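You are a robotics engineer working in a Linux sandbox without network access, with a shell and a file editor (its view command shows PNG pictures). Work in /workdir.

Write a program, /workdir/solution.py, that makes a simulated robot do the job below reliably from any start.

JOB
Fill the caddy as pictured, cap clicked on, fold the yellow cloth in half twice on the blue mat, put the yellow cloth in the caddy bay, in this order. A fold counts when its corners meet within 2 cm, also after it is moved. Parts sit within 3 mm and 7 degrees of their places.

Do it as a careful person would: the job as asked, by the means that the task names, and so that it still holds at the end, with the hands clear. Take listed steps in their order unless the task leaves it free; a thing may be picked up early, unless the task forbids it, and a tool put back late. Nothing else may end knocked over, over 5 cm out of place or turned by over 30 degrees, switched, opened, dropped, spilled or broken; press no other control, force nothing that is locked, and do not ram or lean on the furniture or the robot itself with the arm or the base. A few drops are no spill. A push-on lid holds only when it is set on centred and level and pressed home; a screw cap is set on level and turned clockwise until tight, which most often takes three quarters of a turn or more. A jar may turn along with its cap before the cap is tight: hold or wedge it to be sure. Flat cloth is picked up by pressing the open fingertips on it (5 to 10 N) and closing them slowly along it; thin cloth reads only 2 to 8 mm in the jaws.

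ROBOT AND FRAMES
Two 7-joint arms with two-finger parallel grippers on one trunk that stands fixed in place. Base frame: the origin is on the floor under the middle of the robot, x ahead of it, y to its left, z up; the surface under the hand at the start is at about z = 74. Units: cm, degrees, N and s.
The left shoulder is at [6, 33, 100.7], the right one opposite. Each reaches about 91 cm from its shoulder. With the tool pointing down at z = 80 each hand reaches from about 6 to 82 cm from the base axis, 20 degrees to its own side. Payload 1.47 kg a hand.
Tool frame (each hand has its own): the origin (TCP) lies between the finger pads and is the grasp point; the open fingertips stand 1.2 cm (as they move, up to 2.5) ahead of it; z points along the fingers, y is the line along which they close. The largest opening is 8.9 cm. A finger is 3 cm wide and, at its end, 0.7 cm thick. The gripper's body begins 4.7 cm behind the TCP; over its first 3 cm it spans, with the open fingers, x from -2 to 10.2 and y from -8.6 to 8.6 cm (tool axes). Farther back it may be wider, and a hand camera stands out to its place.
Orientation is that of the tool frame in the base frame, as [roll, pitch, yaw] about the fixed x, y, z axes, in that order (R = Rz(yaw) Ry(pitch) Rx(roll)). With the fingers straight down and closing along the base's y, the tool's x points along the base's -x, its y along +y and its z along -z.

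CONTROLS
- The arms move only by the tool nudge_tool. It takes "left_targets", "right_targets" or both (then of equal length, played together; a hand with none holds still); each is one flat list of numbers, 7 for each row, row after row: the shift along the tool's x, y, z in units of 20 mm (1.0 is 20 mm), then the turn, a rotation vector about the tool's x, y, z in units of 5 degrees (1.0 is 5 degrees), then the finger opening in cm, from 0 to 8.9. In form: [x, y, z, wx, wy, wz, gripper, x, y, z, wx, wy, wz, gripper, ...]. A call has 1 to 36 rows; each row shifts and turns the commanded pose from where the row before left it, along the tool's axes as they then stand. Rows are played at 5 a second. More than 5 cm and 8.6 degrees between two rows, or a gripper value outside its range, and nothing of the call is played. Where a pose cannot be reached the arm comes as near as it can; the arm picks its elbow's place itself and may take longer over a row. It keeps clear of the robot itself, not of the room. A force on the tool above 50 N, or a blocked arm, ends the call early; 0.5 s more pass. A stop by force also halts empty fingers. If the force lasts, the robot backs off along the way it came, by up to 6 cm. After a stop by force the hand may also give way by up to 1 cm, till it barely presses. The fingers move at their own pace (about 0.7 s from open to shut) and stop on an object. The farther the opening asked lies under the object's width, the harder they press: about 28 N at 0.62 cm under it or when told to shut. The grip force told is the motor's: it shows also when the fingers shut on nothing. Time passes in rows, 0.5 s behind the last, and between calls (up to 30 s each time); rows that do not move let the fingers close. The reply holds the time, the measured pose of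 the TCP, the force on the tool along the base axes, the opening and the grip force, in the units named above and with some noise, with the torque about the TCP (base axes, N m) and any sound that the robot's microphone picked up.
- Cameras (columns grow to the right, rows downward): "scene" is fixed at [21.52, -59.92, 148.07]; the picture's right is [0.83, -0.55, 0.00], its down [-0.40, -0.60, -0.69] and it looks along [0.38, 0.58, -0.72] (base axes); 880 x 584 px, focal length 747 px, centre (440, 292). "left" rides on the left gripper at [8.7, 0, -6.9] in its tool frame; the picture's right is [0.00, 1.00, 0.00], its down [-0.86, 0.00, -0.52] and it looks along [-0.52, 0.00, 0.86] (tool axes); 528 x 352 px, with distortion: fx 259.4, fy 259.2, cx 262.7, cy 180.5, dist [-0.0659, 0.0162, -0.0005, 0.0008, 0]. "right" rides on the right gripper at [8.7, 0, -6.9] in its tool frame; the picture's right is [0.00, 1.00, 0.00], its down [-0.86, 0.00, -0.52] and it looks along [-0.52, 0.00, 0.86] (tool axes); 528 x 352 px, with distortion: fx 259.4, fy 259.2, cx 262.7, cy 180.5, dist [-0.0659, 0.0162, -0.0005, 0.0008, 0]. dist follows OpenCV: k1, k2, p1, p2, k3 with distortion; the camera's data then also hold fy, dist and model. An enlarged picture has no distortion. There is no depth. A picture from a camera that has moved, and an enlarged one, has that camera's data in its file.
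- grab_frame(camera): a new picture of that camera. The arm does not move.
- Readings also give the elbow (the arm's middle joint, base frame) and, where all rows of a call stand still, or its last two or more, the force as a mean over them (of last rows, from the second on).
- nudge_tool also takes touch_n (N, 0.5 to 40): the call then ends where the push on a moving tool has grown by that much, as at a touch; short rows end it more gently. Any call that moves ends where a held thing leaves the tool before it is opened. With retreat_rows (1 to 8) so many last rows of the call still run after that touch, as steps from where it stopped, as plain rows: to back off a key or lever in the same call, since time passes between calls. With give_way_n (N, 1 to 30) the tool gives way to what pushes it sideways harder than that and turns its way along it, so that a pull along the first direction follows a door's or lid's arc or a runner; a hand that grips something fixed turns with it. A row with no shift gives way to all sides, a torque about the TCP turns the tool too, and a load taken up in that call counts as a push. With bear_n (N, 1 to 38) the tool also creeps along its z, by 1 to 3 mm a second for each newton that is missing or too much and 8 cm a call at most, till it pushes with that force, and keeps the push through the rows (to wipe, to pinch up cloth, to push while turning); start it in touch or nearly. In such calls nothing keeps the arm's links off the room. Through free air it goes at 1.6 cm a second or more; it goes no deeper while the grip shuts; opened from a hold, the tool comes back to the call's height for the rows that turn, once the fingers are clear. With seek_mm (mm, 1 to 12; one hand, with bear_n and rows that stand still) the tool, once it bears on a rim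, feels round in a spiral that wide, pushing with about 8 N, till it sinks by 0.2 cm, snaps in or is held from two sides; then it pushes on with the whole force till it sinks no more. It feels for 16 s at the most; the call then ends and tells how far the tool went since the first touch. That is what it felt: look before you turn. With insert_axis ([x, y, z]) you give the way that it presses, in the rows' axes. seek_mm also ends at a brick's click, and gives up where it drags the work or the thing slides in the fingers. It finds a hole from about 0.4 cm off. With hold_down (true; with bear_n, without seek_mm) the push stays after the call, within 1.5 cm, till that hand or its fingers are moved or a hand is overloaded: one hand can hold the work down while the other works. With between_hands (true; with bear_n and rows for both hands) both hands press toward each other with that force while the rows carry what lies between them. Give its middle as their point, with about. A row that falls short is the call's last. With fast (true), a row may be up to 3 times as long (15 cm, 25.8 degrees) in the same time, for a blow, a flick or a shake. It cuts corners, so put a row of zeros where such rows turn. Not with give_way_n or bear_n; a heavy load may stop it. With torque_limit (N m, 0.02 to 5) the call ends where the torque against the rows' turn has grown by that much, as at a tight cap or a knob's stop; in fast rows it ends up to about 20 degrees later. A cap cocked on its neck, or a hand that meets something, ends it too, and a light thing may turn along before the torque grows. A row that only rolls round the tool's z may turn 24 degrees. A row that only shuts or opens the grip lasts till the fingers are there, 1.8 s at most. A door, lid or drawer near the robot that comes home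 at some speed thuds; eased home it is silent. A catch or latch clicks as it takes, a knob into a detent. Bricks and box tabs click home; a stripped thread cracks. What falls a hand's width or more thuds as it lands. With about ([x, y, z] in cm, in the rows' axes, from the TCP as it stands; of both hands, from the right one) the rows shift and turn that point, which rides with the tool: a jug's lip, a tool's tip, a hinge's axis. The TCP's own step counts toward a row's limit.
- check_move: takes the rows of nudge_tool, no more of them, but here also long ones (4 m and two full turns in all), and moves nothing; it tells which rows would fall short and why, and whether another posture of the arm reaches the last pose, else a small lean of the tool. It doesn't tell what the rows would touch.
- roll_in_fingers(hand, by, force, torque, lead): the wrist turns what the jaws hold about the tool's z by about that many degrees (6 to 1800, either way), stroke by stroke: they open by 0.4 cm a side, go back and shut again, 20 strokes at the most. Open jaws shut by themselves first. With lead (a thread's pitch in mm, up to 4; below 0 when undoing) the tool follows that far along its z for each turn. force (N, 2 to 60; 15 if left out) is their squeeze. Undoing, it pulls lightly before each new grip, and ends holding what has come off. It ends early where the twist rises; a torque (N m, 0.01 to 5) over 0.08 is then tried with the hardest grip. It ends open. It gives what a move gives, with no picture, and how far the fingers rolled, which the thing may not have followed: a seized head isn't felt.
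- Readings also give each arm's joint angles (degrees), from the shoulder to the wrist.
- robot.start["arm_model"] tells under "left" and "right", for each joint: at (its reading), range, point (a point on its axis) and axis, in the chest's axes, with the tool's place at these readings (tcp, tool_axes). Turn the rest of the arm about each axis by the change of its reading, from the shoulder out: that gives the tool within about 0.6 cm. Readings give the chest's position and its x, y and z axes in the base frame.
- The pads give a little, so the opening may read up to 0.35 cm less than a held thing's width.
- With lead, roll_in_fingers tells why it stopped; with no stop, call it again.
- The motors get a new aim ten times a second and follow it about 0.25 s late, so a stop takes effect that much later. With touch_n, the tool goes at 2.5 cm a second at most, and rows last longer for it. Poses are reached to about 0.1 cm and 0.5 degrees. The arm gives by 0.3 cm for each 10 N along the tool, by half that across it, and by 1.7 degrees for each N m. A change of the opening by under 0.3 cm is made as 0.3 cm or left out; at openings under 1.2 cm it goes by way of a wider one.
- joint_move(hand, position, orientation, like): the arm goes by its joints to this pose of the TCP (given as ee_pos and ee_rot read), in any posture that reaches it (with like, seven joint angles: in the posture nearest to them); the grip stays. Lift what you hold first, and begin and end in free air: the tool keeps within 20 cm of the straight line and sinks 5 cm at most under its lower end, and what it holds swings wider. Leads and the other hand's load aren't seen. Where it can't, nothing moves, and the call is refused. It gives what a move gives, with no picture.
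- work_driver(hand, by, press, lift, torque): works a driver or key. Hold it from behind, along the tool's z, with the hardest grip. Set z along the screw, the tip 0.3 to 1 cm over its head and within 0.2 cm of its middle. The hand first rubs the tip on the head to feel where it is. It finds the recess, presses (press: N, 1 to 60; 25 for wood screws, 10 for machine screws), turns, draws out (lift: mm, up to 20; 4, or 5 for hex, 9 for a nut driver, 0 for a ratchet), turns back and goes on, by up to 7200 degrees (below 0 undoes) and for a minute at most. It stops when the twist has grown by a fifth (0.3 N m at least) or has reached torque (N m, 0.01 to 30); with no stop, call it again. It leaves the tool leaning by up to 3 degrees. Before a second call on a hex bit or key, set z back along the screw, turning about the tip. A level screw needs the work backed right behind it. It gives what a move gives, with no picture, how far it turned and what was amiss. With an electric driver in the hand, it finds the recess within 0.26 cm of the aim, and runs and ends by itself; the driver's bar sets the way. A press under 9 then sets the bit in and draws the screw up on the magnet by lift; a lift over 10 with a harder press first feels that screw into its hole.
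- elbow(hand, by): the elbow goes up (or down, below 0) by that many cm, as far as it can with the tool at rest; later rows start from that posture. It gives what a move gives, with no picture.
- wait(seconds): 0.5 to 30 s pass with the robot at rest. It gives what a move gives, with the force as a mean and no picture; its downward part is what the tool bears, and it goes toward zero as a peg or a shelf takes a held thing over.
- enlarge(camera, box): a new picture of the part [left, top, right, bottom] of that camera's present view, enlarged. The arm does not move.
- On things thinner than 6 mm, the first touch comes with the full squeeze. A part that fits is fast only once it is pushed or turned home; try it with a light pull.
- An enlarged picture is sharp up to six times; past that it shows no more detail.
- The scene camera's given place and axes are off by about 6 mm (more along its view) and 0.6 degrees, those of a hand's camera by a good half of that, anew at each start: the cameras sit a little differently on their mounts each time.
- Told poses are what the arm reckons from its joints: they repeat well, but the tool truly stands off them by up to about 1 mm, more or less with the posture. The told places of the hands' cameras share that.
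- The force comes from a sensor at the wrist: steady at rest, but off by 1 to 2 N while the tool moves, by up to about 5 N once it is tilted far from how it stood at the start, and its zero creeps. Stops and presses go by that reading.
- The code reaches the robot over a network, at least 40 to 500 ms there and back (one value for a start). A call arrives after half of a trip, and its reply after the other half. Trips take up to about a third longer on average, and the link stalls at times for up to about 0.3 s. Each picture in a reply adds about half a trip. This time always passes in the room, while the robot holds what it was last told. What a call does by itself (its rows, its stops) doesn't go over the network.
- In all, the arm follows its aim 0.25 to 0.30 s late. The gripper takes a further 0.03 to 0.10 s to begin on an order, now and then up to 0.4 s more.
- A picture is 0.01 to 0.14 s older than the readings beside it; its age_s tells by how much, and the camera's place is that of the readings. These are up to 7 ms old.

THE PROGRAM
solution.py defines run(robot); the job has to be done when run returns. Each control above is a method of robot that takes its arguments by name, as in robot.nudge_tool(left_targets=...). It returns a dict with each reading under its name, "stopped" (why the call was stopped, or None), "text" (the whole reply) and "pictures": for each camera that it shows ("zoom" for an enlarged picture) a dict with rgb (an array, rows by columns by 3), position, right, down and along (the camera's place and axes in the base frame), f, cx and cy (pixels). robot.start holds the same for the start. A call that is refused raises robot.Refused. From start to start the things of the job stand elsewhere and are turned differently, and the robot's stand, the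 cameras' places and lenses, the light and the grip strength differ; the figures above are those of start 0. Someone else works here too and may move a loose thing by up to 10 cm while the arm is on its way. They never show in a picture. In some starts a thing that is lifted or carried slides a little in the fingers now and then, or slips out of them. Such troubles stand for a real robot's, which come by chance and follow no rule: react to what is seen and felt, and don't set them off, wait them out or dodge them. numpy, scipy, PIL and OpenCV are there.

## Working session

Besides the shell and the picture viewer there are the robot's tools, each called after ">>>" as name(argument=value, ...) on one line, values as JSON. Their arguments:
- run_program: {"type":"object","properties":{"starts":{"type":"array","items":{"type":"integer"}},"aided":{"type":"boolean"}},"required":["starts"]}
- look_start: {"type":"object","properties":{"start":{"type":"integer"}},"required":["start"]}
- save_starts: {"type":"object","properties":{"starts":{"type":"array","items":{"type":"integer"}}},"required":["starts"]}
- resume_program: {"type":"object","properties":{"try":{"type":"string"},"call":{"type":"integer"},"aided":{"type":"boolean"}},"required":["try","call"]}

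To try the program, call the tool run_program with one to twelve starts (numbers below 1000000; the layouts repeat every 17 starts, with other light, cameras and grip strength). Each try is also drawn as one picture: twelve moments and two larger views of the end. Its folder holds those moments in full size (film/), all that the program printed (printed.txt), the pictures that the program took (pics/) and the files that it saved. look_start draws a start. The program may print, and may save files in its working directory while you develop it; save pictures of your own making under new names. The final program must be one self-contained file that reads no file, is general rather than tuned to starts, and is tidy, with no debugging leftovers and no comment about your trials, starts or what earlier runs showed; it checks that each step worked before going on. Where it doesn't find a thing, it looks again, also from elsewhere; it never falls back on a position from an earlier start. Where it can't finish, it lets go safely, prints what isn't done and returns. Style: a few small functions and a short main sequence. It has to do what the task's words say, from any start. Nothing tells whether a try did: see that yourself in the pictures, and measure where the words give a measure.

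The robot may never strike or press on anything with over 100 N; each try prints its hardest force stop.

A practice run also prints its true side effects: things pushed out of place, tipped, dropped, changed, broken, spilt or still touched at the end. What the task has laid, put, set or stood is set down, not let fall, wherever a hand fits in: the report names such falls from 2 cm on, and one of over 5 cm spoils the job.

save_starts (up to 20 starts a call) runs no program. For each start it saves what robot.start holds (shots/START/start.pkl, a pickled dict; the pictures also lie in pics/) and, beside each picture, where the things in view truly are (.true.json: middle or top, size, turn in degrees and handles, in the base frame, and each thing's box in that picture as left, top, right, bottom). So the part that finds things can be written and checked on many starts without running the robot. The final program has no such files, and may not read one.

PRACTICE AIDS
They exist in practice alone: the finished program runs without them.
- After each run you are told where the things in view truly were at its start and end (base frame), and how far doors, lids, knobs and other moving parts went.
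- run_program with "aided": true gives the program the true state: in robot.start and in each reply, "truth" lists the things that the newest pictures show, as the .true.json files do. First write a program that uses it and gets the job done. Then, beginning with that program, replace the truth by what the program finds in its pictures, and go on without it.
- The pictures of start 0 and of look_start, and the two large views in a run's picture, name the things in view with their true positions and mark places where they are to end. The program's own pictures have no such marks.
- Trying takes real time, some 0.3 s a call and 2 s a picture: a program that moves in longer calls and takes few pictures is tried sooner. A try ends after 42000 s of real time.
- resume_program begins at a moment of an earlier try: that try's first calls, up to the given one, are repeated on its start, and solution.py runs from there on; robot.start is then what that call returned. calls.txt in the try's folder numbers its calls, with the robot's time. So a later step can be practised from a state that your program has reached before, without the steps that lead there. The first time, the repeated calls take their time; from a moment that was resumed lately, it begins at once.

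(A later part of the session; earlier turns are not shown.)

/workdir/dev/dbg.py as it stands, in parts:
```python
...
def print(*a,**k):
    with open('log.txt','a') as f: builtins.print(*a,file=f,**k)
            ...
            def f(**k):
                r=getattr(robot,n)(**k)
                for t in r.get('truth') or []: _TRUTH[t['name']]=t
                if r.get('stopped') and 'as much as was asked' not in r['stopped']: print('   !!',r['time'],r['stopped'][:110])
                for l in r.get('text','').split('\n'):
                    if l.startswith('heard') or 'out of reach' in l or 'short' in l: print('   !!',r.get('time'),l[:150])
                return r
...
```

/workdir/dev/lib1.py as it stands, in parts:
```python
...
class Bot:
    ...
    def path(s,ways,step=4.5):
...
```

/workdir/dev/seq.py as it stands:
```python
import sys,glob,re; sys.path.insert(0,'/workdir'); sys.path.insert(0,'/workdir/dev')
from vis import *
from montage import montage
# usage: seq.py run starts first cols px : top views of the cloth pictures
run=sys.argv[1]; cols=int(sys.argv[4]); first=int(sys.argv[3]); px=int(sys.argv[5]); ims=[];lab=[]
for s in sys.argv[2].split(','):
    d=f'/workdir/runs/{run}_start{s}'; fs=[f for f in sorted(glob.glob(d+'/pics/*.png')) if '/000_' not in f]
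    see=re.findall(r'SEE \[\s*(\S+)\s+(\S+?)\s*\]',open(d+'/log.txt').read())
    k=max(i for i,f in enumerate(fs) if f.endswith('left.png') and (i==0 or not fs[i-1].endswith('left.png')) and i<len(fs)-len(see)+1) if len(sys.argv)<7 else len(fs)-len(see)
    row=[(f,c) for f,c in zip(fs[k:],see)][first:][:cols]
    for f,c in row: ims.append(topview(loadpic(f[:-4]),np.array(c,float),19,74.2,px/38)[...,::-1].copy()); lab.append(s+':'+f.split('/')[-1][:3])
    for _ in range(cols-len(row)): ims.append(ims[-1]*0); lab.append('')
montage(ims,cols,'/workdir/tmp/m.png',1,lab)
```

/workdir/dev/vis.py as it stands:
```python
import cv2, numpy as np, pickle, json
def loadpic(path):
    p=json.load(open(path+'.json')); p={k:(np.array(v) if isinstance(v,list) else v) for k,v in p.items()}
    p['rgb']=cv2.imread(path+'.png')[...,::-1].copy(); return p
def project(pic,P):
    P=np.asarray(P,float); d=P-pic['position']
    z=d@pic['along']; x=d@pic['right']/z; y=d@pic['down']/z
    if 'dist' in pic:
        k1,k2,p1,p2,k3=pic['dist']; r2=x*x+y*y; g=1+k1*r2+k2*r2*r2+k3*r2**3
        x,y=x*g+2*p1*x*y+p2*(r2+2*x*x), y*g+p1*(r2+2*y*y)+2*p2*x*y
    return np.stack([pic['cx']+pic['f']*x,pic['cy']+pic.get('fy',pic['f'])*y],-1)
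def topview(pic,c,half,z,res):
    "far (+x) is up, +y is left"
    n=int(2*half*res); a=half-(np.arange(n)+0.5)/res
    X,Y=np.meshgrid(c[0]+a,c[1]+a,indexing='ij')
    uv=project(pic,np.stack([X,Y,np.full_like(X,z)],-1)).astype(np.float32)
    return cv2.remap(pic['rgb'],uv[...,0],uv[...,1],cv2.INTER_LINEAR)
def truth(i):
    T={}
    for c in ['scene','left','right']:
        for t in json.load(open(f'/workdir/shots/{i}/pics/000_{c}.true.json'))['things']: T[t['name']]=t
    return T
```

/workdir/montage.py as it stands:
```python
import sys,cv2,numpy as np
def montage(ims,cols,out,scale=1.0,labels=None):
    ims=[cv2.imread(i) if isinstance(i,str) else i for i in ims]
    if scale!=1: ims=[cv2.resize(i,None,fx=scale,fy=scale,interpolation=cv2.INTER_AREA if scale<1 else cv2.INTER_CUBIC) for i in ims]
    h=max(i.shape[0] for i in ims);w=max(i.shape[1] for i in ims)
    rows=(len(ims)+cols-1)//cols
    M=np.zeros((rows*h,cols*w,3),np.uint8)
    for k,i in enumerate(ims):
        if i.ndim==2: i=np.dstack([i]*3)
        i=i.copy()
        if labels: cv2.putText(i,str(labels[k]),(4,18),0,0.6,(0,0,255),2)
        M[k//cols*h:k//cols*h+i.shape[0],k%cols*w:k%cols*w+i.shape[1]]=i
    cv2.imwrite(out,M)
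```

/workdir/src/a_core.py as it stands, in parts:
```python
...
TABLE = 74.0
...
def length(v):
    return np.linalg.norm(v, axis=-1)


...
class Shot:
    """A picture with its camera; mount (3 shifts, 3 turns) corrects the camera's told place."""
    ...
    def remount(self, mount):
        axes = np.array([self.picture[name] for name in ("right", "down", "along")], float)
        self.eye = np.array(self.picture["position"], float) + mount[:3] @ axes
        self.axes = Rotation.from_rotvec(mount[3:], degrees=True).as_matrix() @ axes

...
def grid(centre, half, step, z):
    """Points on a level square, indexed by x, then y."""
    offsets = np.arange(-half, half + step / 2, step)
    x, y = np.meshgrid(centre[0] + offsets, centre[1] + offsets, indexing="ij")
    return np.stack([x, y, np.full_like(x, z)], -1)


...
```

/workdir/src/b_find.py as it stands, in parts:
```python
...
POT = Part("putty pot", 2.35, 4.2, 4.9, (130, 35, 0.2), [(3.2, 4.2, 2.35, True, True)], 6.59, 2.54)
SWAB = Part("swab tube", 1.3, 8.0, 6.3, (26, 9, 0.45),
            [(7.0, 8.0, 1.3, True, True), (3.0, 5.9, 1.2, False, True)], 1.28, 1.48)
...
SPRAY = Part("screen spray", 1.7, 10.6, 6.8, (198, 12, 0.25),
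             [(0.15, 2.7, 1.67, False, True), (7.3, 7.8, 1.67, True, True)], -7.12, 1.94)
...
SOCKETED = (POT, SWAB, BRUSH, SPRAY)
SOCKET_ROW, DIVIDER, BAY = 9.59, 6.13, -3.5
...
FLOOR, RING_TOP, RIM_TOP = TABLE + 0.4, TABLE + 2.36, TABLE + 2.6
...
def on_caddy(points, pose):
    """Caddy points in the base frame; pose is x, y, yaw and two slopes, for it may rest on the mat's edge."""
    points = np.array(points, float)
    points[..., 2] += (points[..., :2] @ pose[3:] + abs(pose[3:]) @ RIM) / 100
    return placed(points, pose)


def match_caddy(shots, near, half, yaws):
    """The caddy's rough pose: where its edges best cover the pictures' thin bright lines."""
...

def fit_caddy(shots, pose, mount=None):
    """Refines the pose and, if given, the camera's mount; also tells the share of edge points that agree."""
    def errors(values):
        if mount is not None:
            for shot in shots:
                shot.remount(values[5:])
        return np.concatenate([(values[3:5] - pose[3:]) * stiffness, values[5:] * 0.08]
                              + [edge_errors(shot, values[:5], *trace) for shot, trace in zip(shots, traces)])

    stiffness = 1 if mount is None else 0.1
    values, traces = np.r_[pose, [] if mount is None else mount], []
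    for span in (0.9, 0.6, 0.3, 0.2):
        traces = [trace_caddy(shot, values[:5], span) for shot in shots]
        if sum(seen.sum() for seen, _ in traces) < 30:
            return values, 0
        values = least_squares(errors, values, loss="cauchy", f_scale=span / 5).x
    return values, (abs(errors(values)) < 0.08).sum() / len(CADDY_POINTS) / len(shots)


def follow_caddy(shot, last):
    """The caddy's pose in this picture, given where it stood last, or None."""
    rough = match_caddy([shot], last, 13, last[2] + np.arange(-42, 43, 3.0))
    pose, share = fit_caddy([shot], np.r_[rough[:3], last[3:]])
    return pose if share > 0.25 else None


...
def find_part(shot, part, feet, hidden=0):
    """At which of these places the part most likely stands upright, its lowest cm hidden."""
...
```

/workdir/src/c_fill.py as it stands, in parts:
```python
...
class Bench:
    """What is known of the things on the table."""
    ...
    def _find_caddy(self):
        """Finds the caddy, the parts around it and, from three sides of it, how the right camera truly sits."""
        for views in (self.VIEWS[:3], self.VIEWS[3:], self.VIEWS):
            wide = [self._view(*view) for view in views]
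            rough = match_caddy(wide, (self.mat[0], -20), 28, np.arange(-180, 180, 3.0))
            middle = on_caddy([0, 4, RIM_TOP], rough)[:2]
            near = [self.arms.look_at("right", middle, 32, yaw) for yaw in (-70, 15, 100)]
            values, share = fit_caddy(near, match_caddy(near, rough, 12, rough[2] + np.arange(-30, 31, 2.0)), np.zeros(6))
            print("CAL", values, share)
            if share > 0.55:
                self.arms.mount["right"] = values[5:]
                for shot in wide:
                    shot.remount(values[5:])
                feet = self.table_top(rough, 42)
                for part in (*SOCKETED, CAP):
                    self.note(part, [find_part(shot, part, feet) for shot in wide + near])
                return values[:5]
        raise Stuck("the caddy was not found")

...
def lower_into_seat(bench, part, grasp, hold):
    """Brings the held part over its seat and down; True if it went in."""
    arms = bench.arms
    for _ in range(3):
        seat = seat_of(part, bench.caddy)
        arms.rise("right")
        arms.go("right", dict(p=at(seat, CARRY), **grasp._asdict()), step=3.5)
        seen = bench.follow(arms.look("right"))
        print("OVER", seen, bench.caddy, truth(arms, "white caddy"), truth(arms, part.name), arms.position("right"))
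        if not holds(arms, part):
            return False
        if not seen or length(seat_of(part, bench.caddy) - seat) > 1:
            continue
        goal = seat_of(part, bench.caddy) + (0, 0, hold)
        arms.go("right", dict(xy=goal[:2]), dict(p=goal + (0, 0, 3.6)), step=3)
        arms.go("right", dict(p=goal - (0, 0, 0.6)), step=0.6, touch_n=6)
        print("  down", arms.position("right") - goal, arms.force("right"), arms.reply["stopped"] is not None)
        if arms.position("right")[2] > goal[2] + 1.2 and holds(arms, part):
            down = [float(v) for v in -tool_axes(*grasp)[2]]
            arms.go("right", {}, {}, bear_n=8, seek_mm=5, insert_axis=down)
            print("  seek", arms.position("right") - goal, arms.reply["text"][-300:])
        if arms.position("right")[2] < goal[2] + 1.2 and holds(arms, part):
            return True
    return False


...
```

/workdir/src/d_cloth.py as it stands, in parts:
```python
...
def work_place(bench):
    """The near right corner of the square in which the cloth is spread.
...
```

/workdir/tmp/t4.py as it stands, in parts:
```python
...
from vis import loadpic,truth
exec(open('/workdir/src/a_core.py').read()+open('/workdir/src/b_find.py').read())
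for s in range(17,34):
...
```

View /workdir/tmp/m.png

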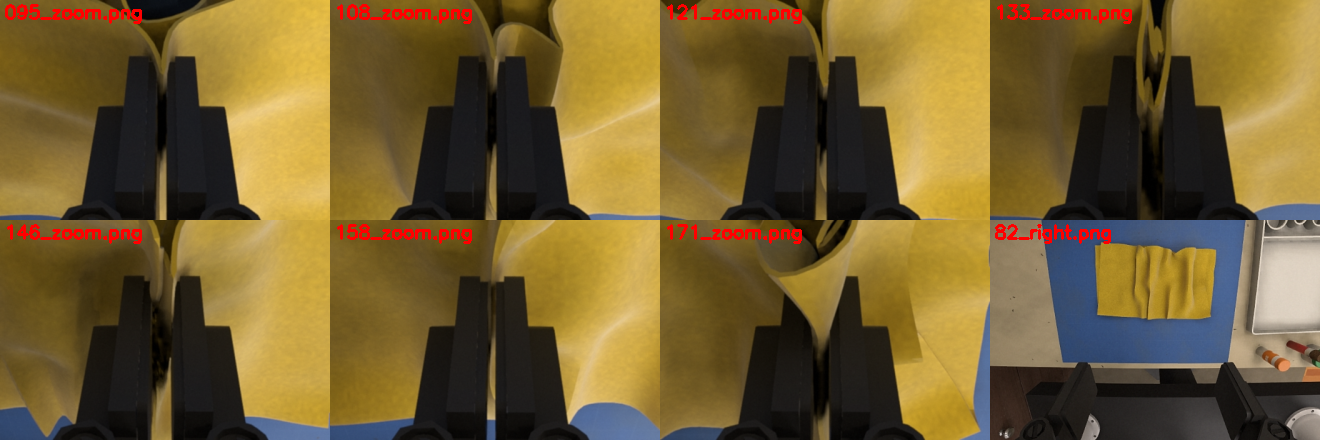

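```bash
cd /workdir; cat > tmp/cal.py <<'E'
import sys,glob,re,time; sys.path.insert(0,'dev')
exec(open('src/a_core.py').read()+open('src/b_find.py').read())
from vis import loadpic, truth
np.set_printoptions(precision=2,suppress=True,linewidth=200)
for s in (0,2,3,6,10,11,14,16):
    fs=[f[:-4] for f in sorted(glob.glob(f'runs/032_start{s}/pics/*right.png')) if '/000_' not in f][:6]
    T=truth(s); t=T['white caddy']; tp=np.r_[t['centre'][:2],t['yaw']]
    for name,idx,w in (('near',[3,4,5],0.08),('all',range(6),0.08),('all',range(6),0.2)):
        shots=[Shot(loadpic(fs[i]),np.zeros(6)) for i in idx]
        t0=time.time()
        rough=match_caddy(shots[-3:],tp,12,tp[2]+np.arange(-30,31,2.0))
        src=open('src/b_find.py').read(); exec(src[src.index('def fit_caddy'):src.index('def follow_caddy')].replace('* 0.08]','* %f]'%w))
        v,share=fit_caddy(shots,rough,np.zeros(6))
        errs=[]
        for part in (POT,SWAB,SPRAY):
            c=np.array(next(x for n,x in T.items() if part.name in n and 'cap' not in n)['centre'])
            for i in range(3):
                sc,foot=find_part(Shot(loadpic(fs[i]),v[5:]),part,grid(c,2,0.3,TABLE))
                if sc>1: errs.append(length(foot[:2]-c[:2]))
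        print(s,name,w,v[:3]-tp,v[3:5],v[5:],'%.2f'%share,'part err %.2f max %.2f'%(np.mean(errs),np.max(errs)),'%.1fs'%(time.time()-t0))
E
python3 tmp/cal.py
```

```text
0 near 0.08 [-0.23 -0.05 -2.92] [0.31 0.68] [ 0.43 -0.18 -0.06 -0.06  0.98 -3.39] 0.94 part err 0.85 max 1.73 0.9s
0 all 0.08 [ 0.04 -0.    0.58] [0.4  0.85] [ 0.32 -0.17 -0.1  -0.12  0.09  0.  ] 0.93 part err 0.08 max 0.14 0.8s
0 all 0.2 [ 0.03 -0.01  0.57] [0.35 0.89] [ 0.32 -0.17 -0.1  -0.11  0.09  0.  ] 0.93 part err 0.07 max 0.14 0.8s
2 near 0.08 [-0.12 -0.43 -5.11] [-0.1 -0.1] [ 0.32 -0.02 -0.33  0.08  1.5  -4.74] 0.94 part err 1.22 max 2.14 0.7s
2 all 0.08 [-0.11 -0.06 -0.03] [-0.34  0.04] [ 0.05 -0.02 -0.35  0.07  0.    0.1 ] 0.87 part err 0.14 max 0.23 1.1s
2 all 0.2 [-0.11 -0.06 -0.02] [-0.33  0.01] [ 0.05 -0.02 -0.35  0.06 -0.    0.11] 0.87 part err 0.14 max 0.23 1.4s
3 near 0.08 [0.05 0.06 0.43] [-0.36 -0.26] [-0.04 -0.02 -0.11  0.24  0.1   0.16] 0.98 part err 0.12 max 0.22 0.8s
3 all 0.08 [0.05 0.07 0.36] [-0.08 -0.27] [-0.06  0.01 -0.09  0.18  0.07  0.08] 0.94 part err 0.13 max 0.21 1.3s
3 all 0.2 [0.04 0.07 0.36] [-0.08 -0.21] [-0.06  0.01 -0.08  0.17  0.06  0.08] 0.94 part err 0.12 max 0.21 0.9s
6 near 0.08 [ 0.45 -0.02 -6.03] [-0.64 -0.77] [-0.07 -0.14 -0.33 -0.1   1.55 -5.56] 0.92 part err 1.49 max 2.30 0.6s
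6 all 0.08 [ 0.07 -0.05 -0.57] [-0.29 -0.91] [-0.28 -0.2  -0.31  0.02  0.1  -0.29] 0.89 part err 0.16 max 0.20 0.8s
6 all 0.2 [ 0.07 -0.05 -0.58] [-0.32 -0.88] [-0.26 -0.2  -0.31  0.02  0.13 -0.3 ] 0.89 part err 0.14 max 0.20 0.8s
10 near 0.08 [ 0.04 -0.19  2.73] [-0.07 -0.03] [-0.11  0.33 -0.35 -0.04 -0.64  2.39] 0.98 part err 0.71 max 1.25 0.9s
10 all 0.08 [0.06 0.   0.04] [ 0.18 -0.11] [-0.02  0.34 -0.37 -0.04  0.11 -0.18] 0.89 part err 0.12 max 0.26 1.2s
10 all 0.2 [0.06 0.   0.04] [ 0.17 -0.06] [-0.01  0.33 -0.36 -0.04  0.13 -0.18] 0.89 part err 0.12 max 0.26 1.3s
11 near 0.08 [0.01 0.05 0.08] [-0.59 -0.27] [-0.22 -0.34 -0.33 -0.19 -0.19 -0.11] 0.98 part err 0.10 max 0.18 0.9s
11 all 0.08 [0.01 0.06 0.02] [-0.28 -0.39] [-0.29 -0.4  -0.34 -0.08 -0.3  -0.2 ] 0.90 part err 0.11 max 0.22 1.1s
11 all 0.2 [0.01 0.06 0.04] [-0.31 -0.38] [-0.29 -0.4  -0.34 -0.07 -0.3  -0.19] 0.91 part err 0.11 max 0.22 1.1s
14 near 0.08 [ 0.02 -0.01  0.15] [ 0.02 -0.  ] [ 0.11 -0.13  0.42  0.14 -0.11  0.1 ] 0.98 part err 0.08 max 0.16 1.3s
14 all 0.08 [0.02 0.   0.04] [ 0.17 -0.06] [ 0.11 -0.19  0.39  0.26 -0.09 -0.01] 0.91 part err 0.07 max 0.12 0.7s
14 all 0.2 [0.02 0.01 0.04] [ 0.18 -0.  ] [ 0.12 -0.19  0.4   0.25 -0.07 -0.01] 0.91 part err 0.08 max 0.14 0.9s
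16 near 0.08 [-0.02 -0.01 -0.28] [-0.02  0.68] [ 0.04  0.06  0.08 -0.11 -0.12  0.03] 0.94 part err 0.17 max 0.29 0.9s
16 all 0.08 [ 0.   -0.01 -0.03] [-0.12  0.76] [ 0.04  0.08  0.06 -0.13 -0.17  0.29] 0.84 part err 0.11 max 0.17 1.2s
16 all 0.2 [ 0.   -0.01 -0.03] [-0.11  0.76] [ 0.04  0.08  0.06 -0.13 -0.17  0.29] 0.83 part err 0.11 max 0.17 1.2s
```

```bash
cd /workdir; python3 - <<'E'
s=open('src/c_fill.py').read()
s=s.replace('''            values, share = fit_caddy(near, match_caddy(near, rough, 12, rough[2] + np.arange(-30, 31, 2.0)), np.zeros(6))
''','''            rough = match_caddy(near, rough, 12, rough[2] + np.arange(-30, 31, 2.0))
            values, share = fit_caddy(wide + near, rough, np.zeros(6))
''').replace('''                for shot in wide:
                    shot.remount(values[5:])
''','')
open('src/c_fill.py','w').write(s)
s=open('src/b_find.py').read().replace('values[5:] * 0.08','values[5:] * 0.2'); open('src/b_find.py','w').write(s)
E
python3 dev/seq.py 032 0,2,3,6,10,11,14,16 0 4 230; python3 - <<'E'
import cv2,numpy as np
m=cv2.imread('/workdir/tmp/m.png'); h=m.shape[0]//2; cv2.imwrite('/workdir/tmp/m.png',np.hstack([m[:h],m[h:2*h]])); print(m.shape)
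E
```

```text
(1840, 920, 3)
```

View /workdir/tmp/m.png

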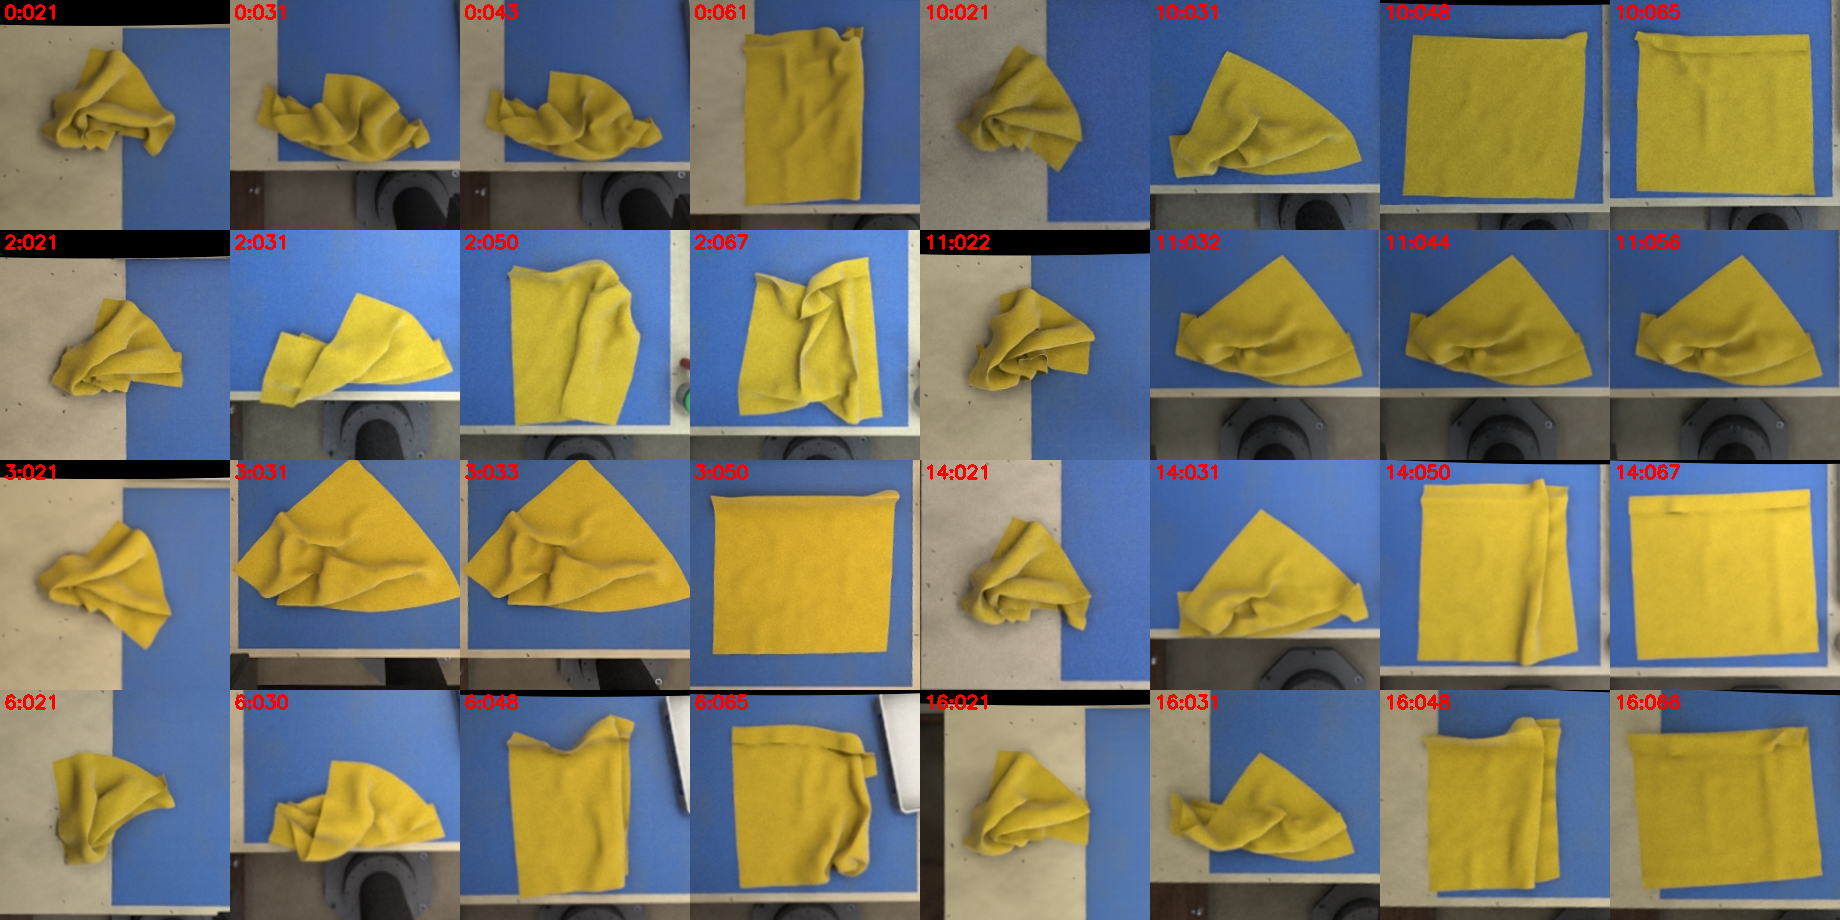

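```bash
cd /workdir; cat > tmp/wp.py <<'E'
import sys; sys.path.insert(0,'dev')
exec(''.join(open(f'src/{f}').read() for f in ('a_core.py','b_find.py','c_fill.py','d_cloth.py')))
from vis import truth
np.set_printoptions(precision=1,suppress=True,linewidth=200)
for s in range(17):
    T=truth(s); t=T['white caddy']; b=Bench.__new__(Bench); b.caddy=np.r_[t['centre'][:2],t['yaw'],0,0]; b.mat=np.array(T['blue mat']['top'][:2]); b.seated=list(SOCKETED); b.loose={}
    print(s,'mat',b.mat,'caddy',b.caddy[:3],'work',work_place(b),'rel',work_place(b)-b.mat,'bay',on_caddy([0,BAY,FLOOR],b.caddy)[:2])
E
python3 tmp/wp.py
```

```text
0 mat [55.2 13.5] caddy [55.7 -9.9  7. ] work [36.7 10.2] rel [-18.5  -3.3] bay [ 56.1 -13.4]
1 mat [50.2  8.5] caddy [ 51.6 -12.5 175. ] work [32.   5.2] rel [-18.2  -3.3] bay [51.9 -9. ]
2 mat [60.2  8.5] caddy [ 71.5 -26.7  90. ] work [41.7 -9. ] rel [-18.5 -17.5] bay [ 75.  -26.7]
3 mat [45.2 13.5] caddy [ 47.9 -19.4 -88. ] work [32. -4.] rel [-13.2 -17.5] bay [ 44.4 -19.5]
4 mat [60.2  8.5] caddy [ 64.4 -28.7  97. ] work [41.7 -9. ] rel [-18.5 -17.5] bay [ 67.9 -28.3]
5 mat [60.2 18.5] caddy [ 64.8 -13.2 -93. ] work [41.7  1. ] rel [-18.5 -17.5] bay [ 61.3 -13. ]
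6 mat [60.2  8.5] caddy [  66.6  -19.5 -169. ] work [41.7 -3.2] rel [-18.5 -11.7] bay [ 65.9 -16.1]
7 mat [55.2 13.5] caddy [ 57.5 -23.6  90. ] work [36.7 -4. ] rel [-18.5 -17.5] bay [ 61.  -23.6]
8 mat [70.2  3.5] caddy [  74.5  -17.4 -172. ] work [51.7  0.2] rel [-18.5  -3.3] bay [ 74.  -13.9]
9 mat [50.2 13.5] caddy [ 53.7  -9.4 176. ] work [32.  10.2] rel [-18.2  -3.3] bay [53.9 -5.9]
10 mat [55.2 18.5] caddy [ 59.7 -13.3 -90. ] work [36.7  1. ] rel [-18.5 -17.5] bay [ 56.2 -13.3]
11 mat [70.2  3.5] caddy [ 74.7 -28.3 -90. ] work [ 51.7 -14. ] rel [-18.5 -17.5] bay [ 71.2 -28.3]
12 mat [60.2  8.5] caddy [ 63.4 -15.2 -14. ] work [41.7  5.2] rel [-18.5  -3.3] bay [ 62.6 -18.6]
13 mat [60.2  8.5] caddy [  65.5  -16.8 -175. ] work [41.7  5.2] rel [-18.5  -3.3] bay [ 65.2 -13.3]
14 mat [70.2 13.5] caddy [ 74.7 -18.3 -90. ] work [51.7 -4. ] rel [-18.5 -17.5] bay [ 71.2 -18.3]
15 mat [60.2 13.5] caddy [ 65.8 -14.7  13. ] work [41.7  2. ] rel [-18.5 -11.5] bay [ 66.6 -18.1]
16 mat [60.2 18.5] caddy [67.2 -6.1 -1. ] work [41.7 15.2] rel [-18.5  -3.3] bay [67.1 -9.6]
```

```bash
cd /workdir; grep -vE "note|CAL" runs/032_start11/log.txt | cut -c1-200 | head -14; grep -hE "pinched|taut" runs/032_start{2,6,16}/log.txt | cut -c1-130
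```

```text
MAT [69.62  3.38] [[70.2, 3.5, 74.1], -90.0, None] [[74.7, -28.3, 75.3], -90.0, 0]
  SEE [74.32 23.45] area 199 w 18.55 d 17.43 full 0.615 turn -13.3 |73.8,33.2,0.1 68.7,26.3,0.1 68.9,14.8,0.2 82.0,29.2,0.1| gap 19.5/19.5 46.2
DRAG [71.85 17.32] -4.079648897032992 [ 51.12 -14.12]
  SEE [57.84  2.03] area 378 w 25.66 d 23.25 full 0.634 turn 30.3 |63.8,15.9,0.2 58.0,13.5,0.2 53.3,-14.1,0.2 73.2,-0.9,0.4| gap 31.8/31.8 65.8
SPREAD [70.19  0.01] 41.77323536265159 [ 54.55 -10.76] 17.383716776456954 18.98384510248718
   !! 70.5 left hand out of reach, approached as far as the arm can: row 12 (row 12: the arm would meet the other arm; short by 1.8 cm and 2.0 degrees)
  pinched [0.0, 0.0] [array([34.63, 21.64, 19.39]), array([14.59,  2.25,  0.07])]
  SEE [57.82  2.03] area 378 w 25.67 d 23.26 full 0.633 turn 30.4 |63.8,15.9,0.2 58.0,13.5,0.2 53.3,-14.1,0.2 73.2,-0.9,0.4| gap 31.8/31.8 84.5
SPREAD [70.22  0.1 ] 42.7846949260434 [ 54.66 -10.79] 17.89006104080607 18.98822919876644
   !! 89.2 left hand out of reach, approached as far as the arm can: row 12 (row 12: the arm would meet the other arm; short by 3.5 cm and 3.0 degrees)
  pinched [0.0, 0.0] [array([34.15, 21.92, 20.47]), array([15.29,  2.06,  0.05])]
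  SEE [57.82  2.04] area 378 w 25.70 d 23.27 full 0.632 turn 30.4 |63.8,15.9,0.2 58.0,13.5,0.2 53.3,-14.1,0.2 73.2,-0.9,0.4| gap 31.8/31.8 103.4
SPREAD [58.97 14.55] 71.6212083712828 [ 55.33 -11.19] 104.12973335385713 25.987790734948604
  pinched [0.29, 0.24] [array([71.5 ,  0.66, -0.54]), array([104.  ,   0.44,  -0.1 ])]
  pinched [0.28, 0.73] [array([67.5 ,  0.04,  0.09]), array([21.  ,  0.04, -0.09])]
  taut 14.329999999999998 |45.5,14.8,3.0 43.6,-2.8,3.2 52.0,-0.7,25.1 44.9,14.2,27.0| gap 17.7/29.3
  pinched [0.28, 0.31] [array([92.  ,  0.52, -0.68]), array([74.11, -0.61,  1.52])]
  taut 13.099999999999998 |44.9,13.1,26.6 44.1,-4.4,26.9 43.0,-5.0,2.8 42.4,15.1,3.5| gap 20.1/30.5
  pinched [0.36, 0.31] [array([89.9,  0.2, -0.2]), array([84.3 ,  0.29, -0.13])]
  taut 23.82 |45.0,20.8,5.4 43.7,-6.4,3.1 44.6,-9.4,28.1 43.3,19.0,27.7| gap 30.2/37.8
  pinched [0.28, 0.28] [array([79.6 , -0.1 ,  0.02]), array([81.  ,  0.1 , -0.02])]
  taut 25.34 |44.4,19.4,27.2 44.6,-10.5,28.6 45.2,-8.9,2.1 45.5,19.8,3.4| gap 30.3/39.4
  pinched [0.36, 0.28] [array([85.5 , -0.01, -0.1 ]), array([83.6 ,  0.09, -0.11])]
  pinched [0.32, 0.44] [array([81.4 , -0.03, -0.2 ]), array([14.4 ,  0.39,  0.1 ])]
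  taut 15.48 |44.1,19.7,3.2 47.7,0.1,5.7 45.2,0.9,25.5 44.1,20.2,26.9| gap 20.4/29.4
  pinched [0.53, 0.28] [array([92.31,  1.24, -0.85]), array([90.73, -1.63,  2.28])]
  taut 13.85 |44.2,18.6,26.4 42.1,-0.7,18.2 42.9,1.3,0.2 45.8,17.9,2.7| gap 19.4/31.4
  pinched [0.28, 0.44] [array([88. ,  0.1, -0.1]), array([68.5 ,  0.5 , -0.09])]
  taut 22.839999999999996 |44.8,22.9,3.4 43.8,-5.1,5.1 44.0,-0.7,29.6 43.5,23.6,27.1| gap 28.7/36.2
  pinched [0.28, 0.28] [array([88.  ,  0.11,  0.2 ]), array([88.5 ,  0.2 ,  0.09])]
  pinched [0.37, 0.32] [array([57.6 ,  0.05,  0.08]), array([19.9 ,  0.21,  0.29])]
  taut 17.229999999999997 |46.7,40.0,3.2 47.8,21.0,4.0 46.1,18.6,28.0 45.6,40.6,27.0| gap 22.0/32.8
  pinched [0.44, 0.44] [array([95.5 , -0.02,  0.2 ]), array([102.6 ,   0.25,   0.26])]
  taut 24.6 |44.1,44.5,27.2 43.7,15.8,27.9 46.6,14.3,3.6 45.0,43.5,3.2| gap 30.3/38.4
  pinched [0.37, 0.32] [array([93.8 , -0.08, -0.31]), array([97.7 ,  0.17,  0.22])]
  taut 25.150000000000002 |46.5,44.6,3.1 45.3,16.0,3.3 44.5,15.0,27.0 44.5,44.7,26.9| gap 29.7/38.1
  pinched [0.37, 0.48] [array([92.4 ,  0.09,  0.3 ]), array([91.2, -0.4, 19.1])]
```

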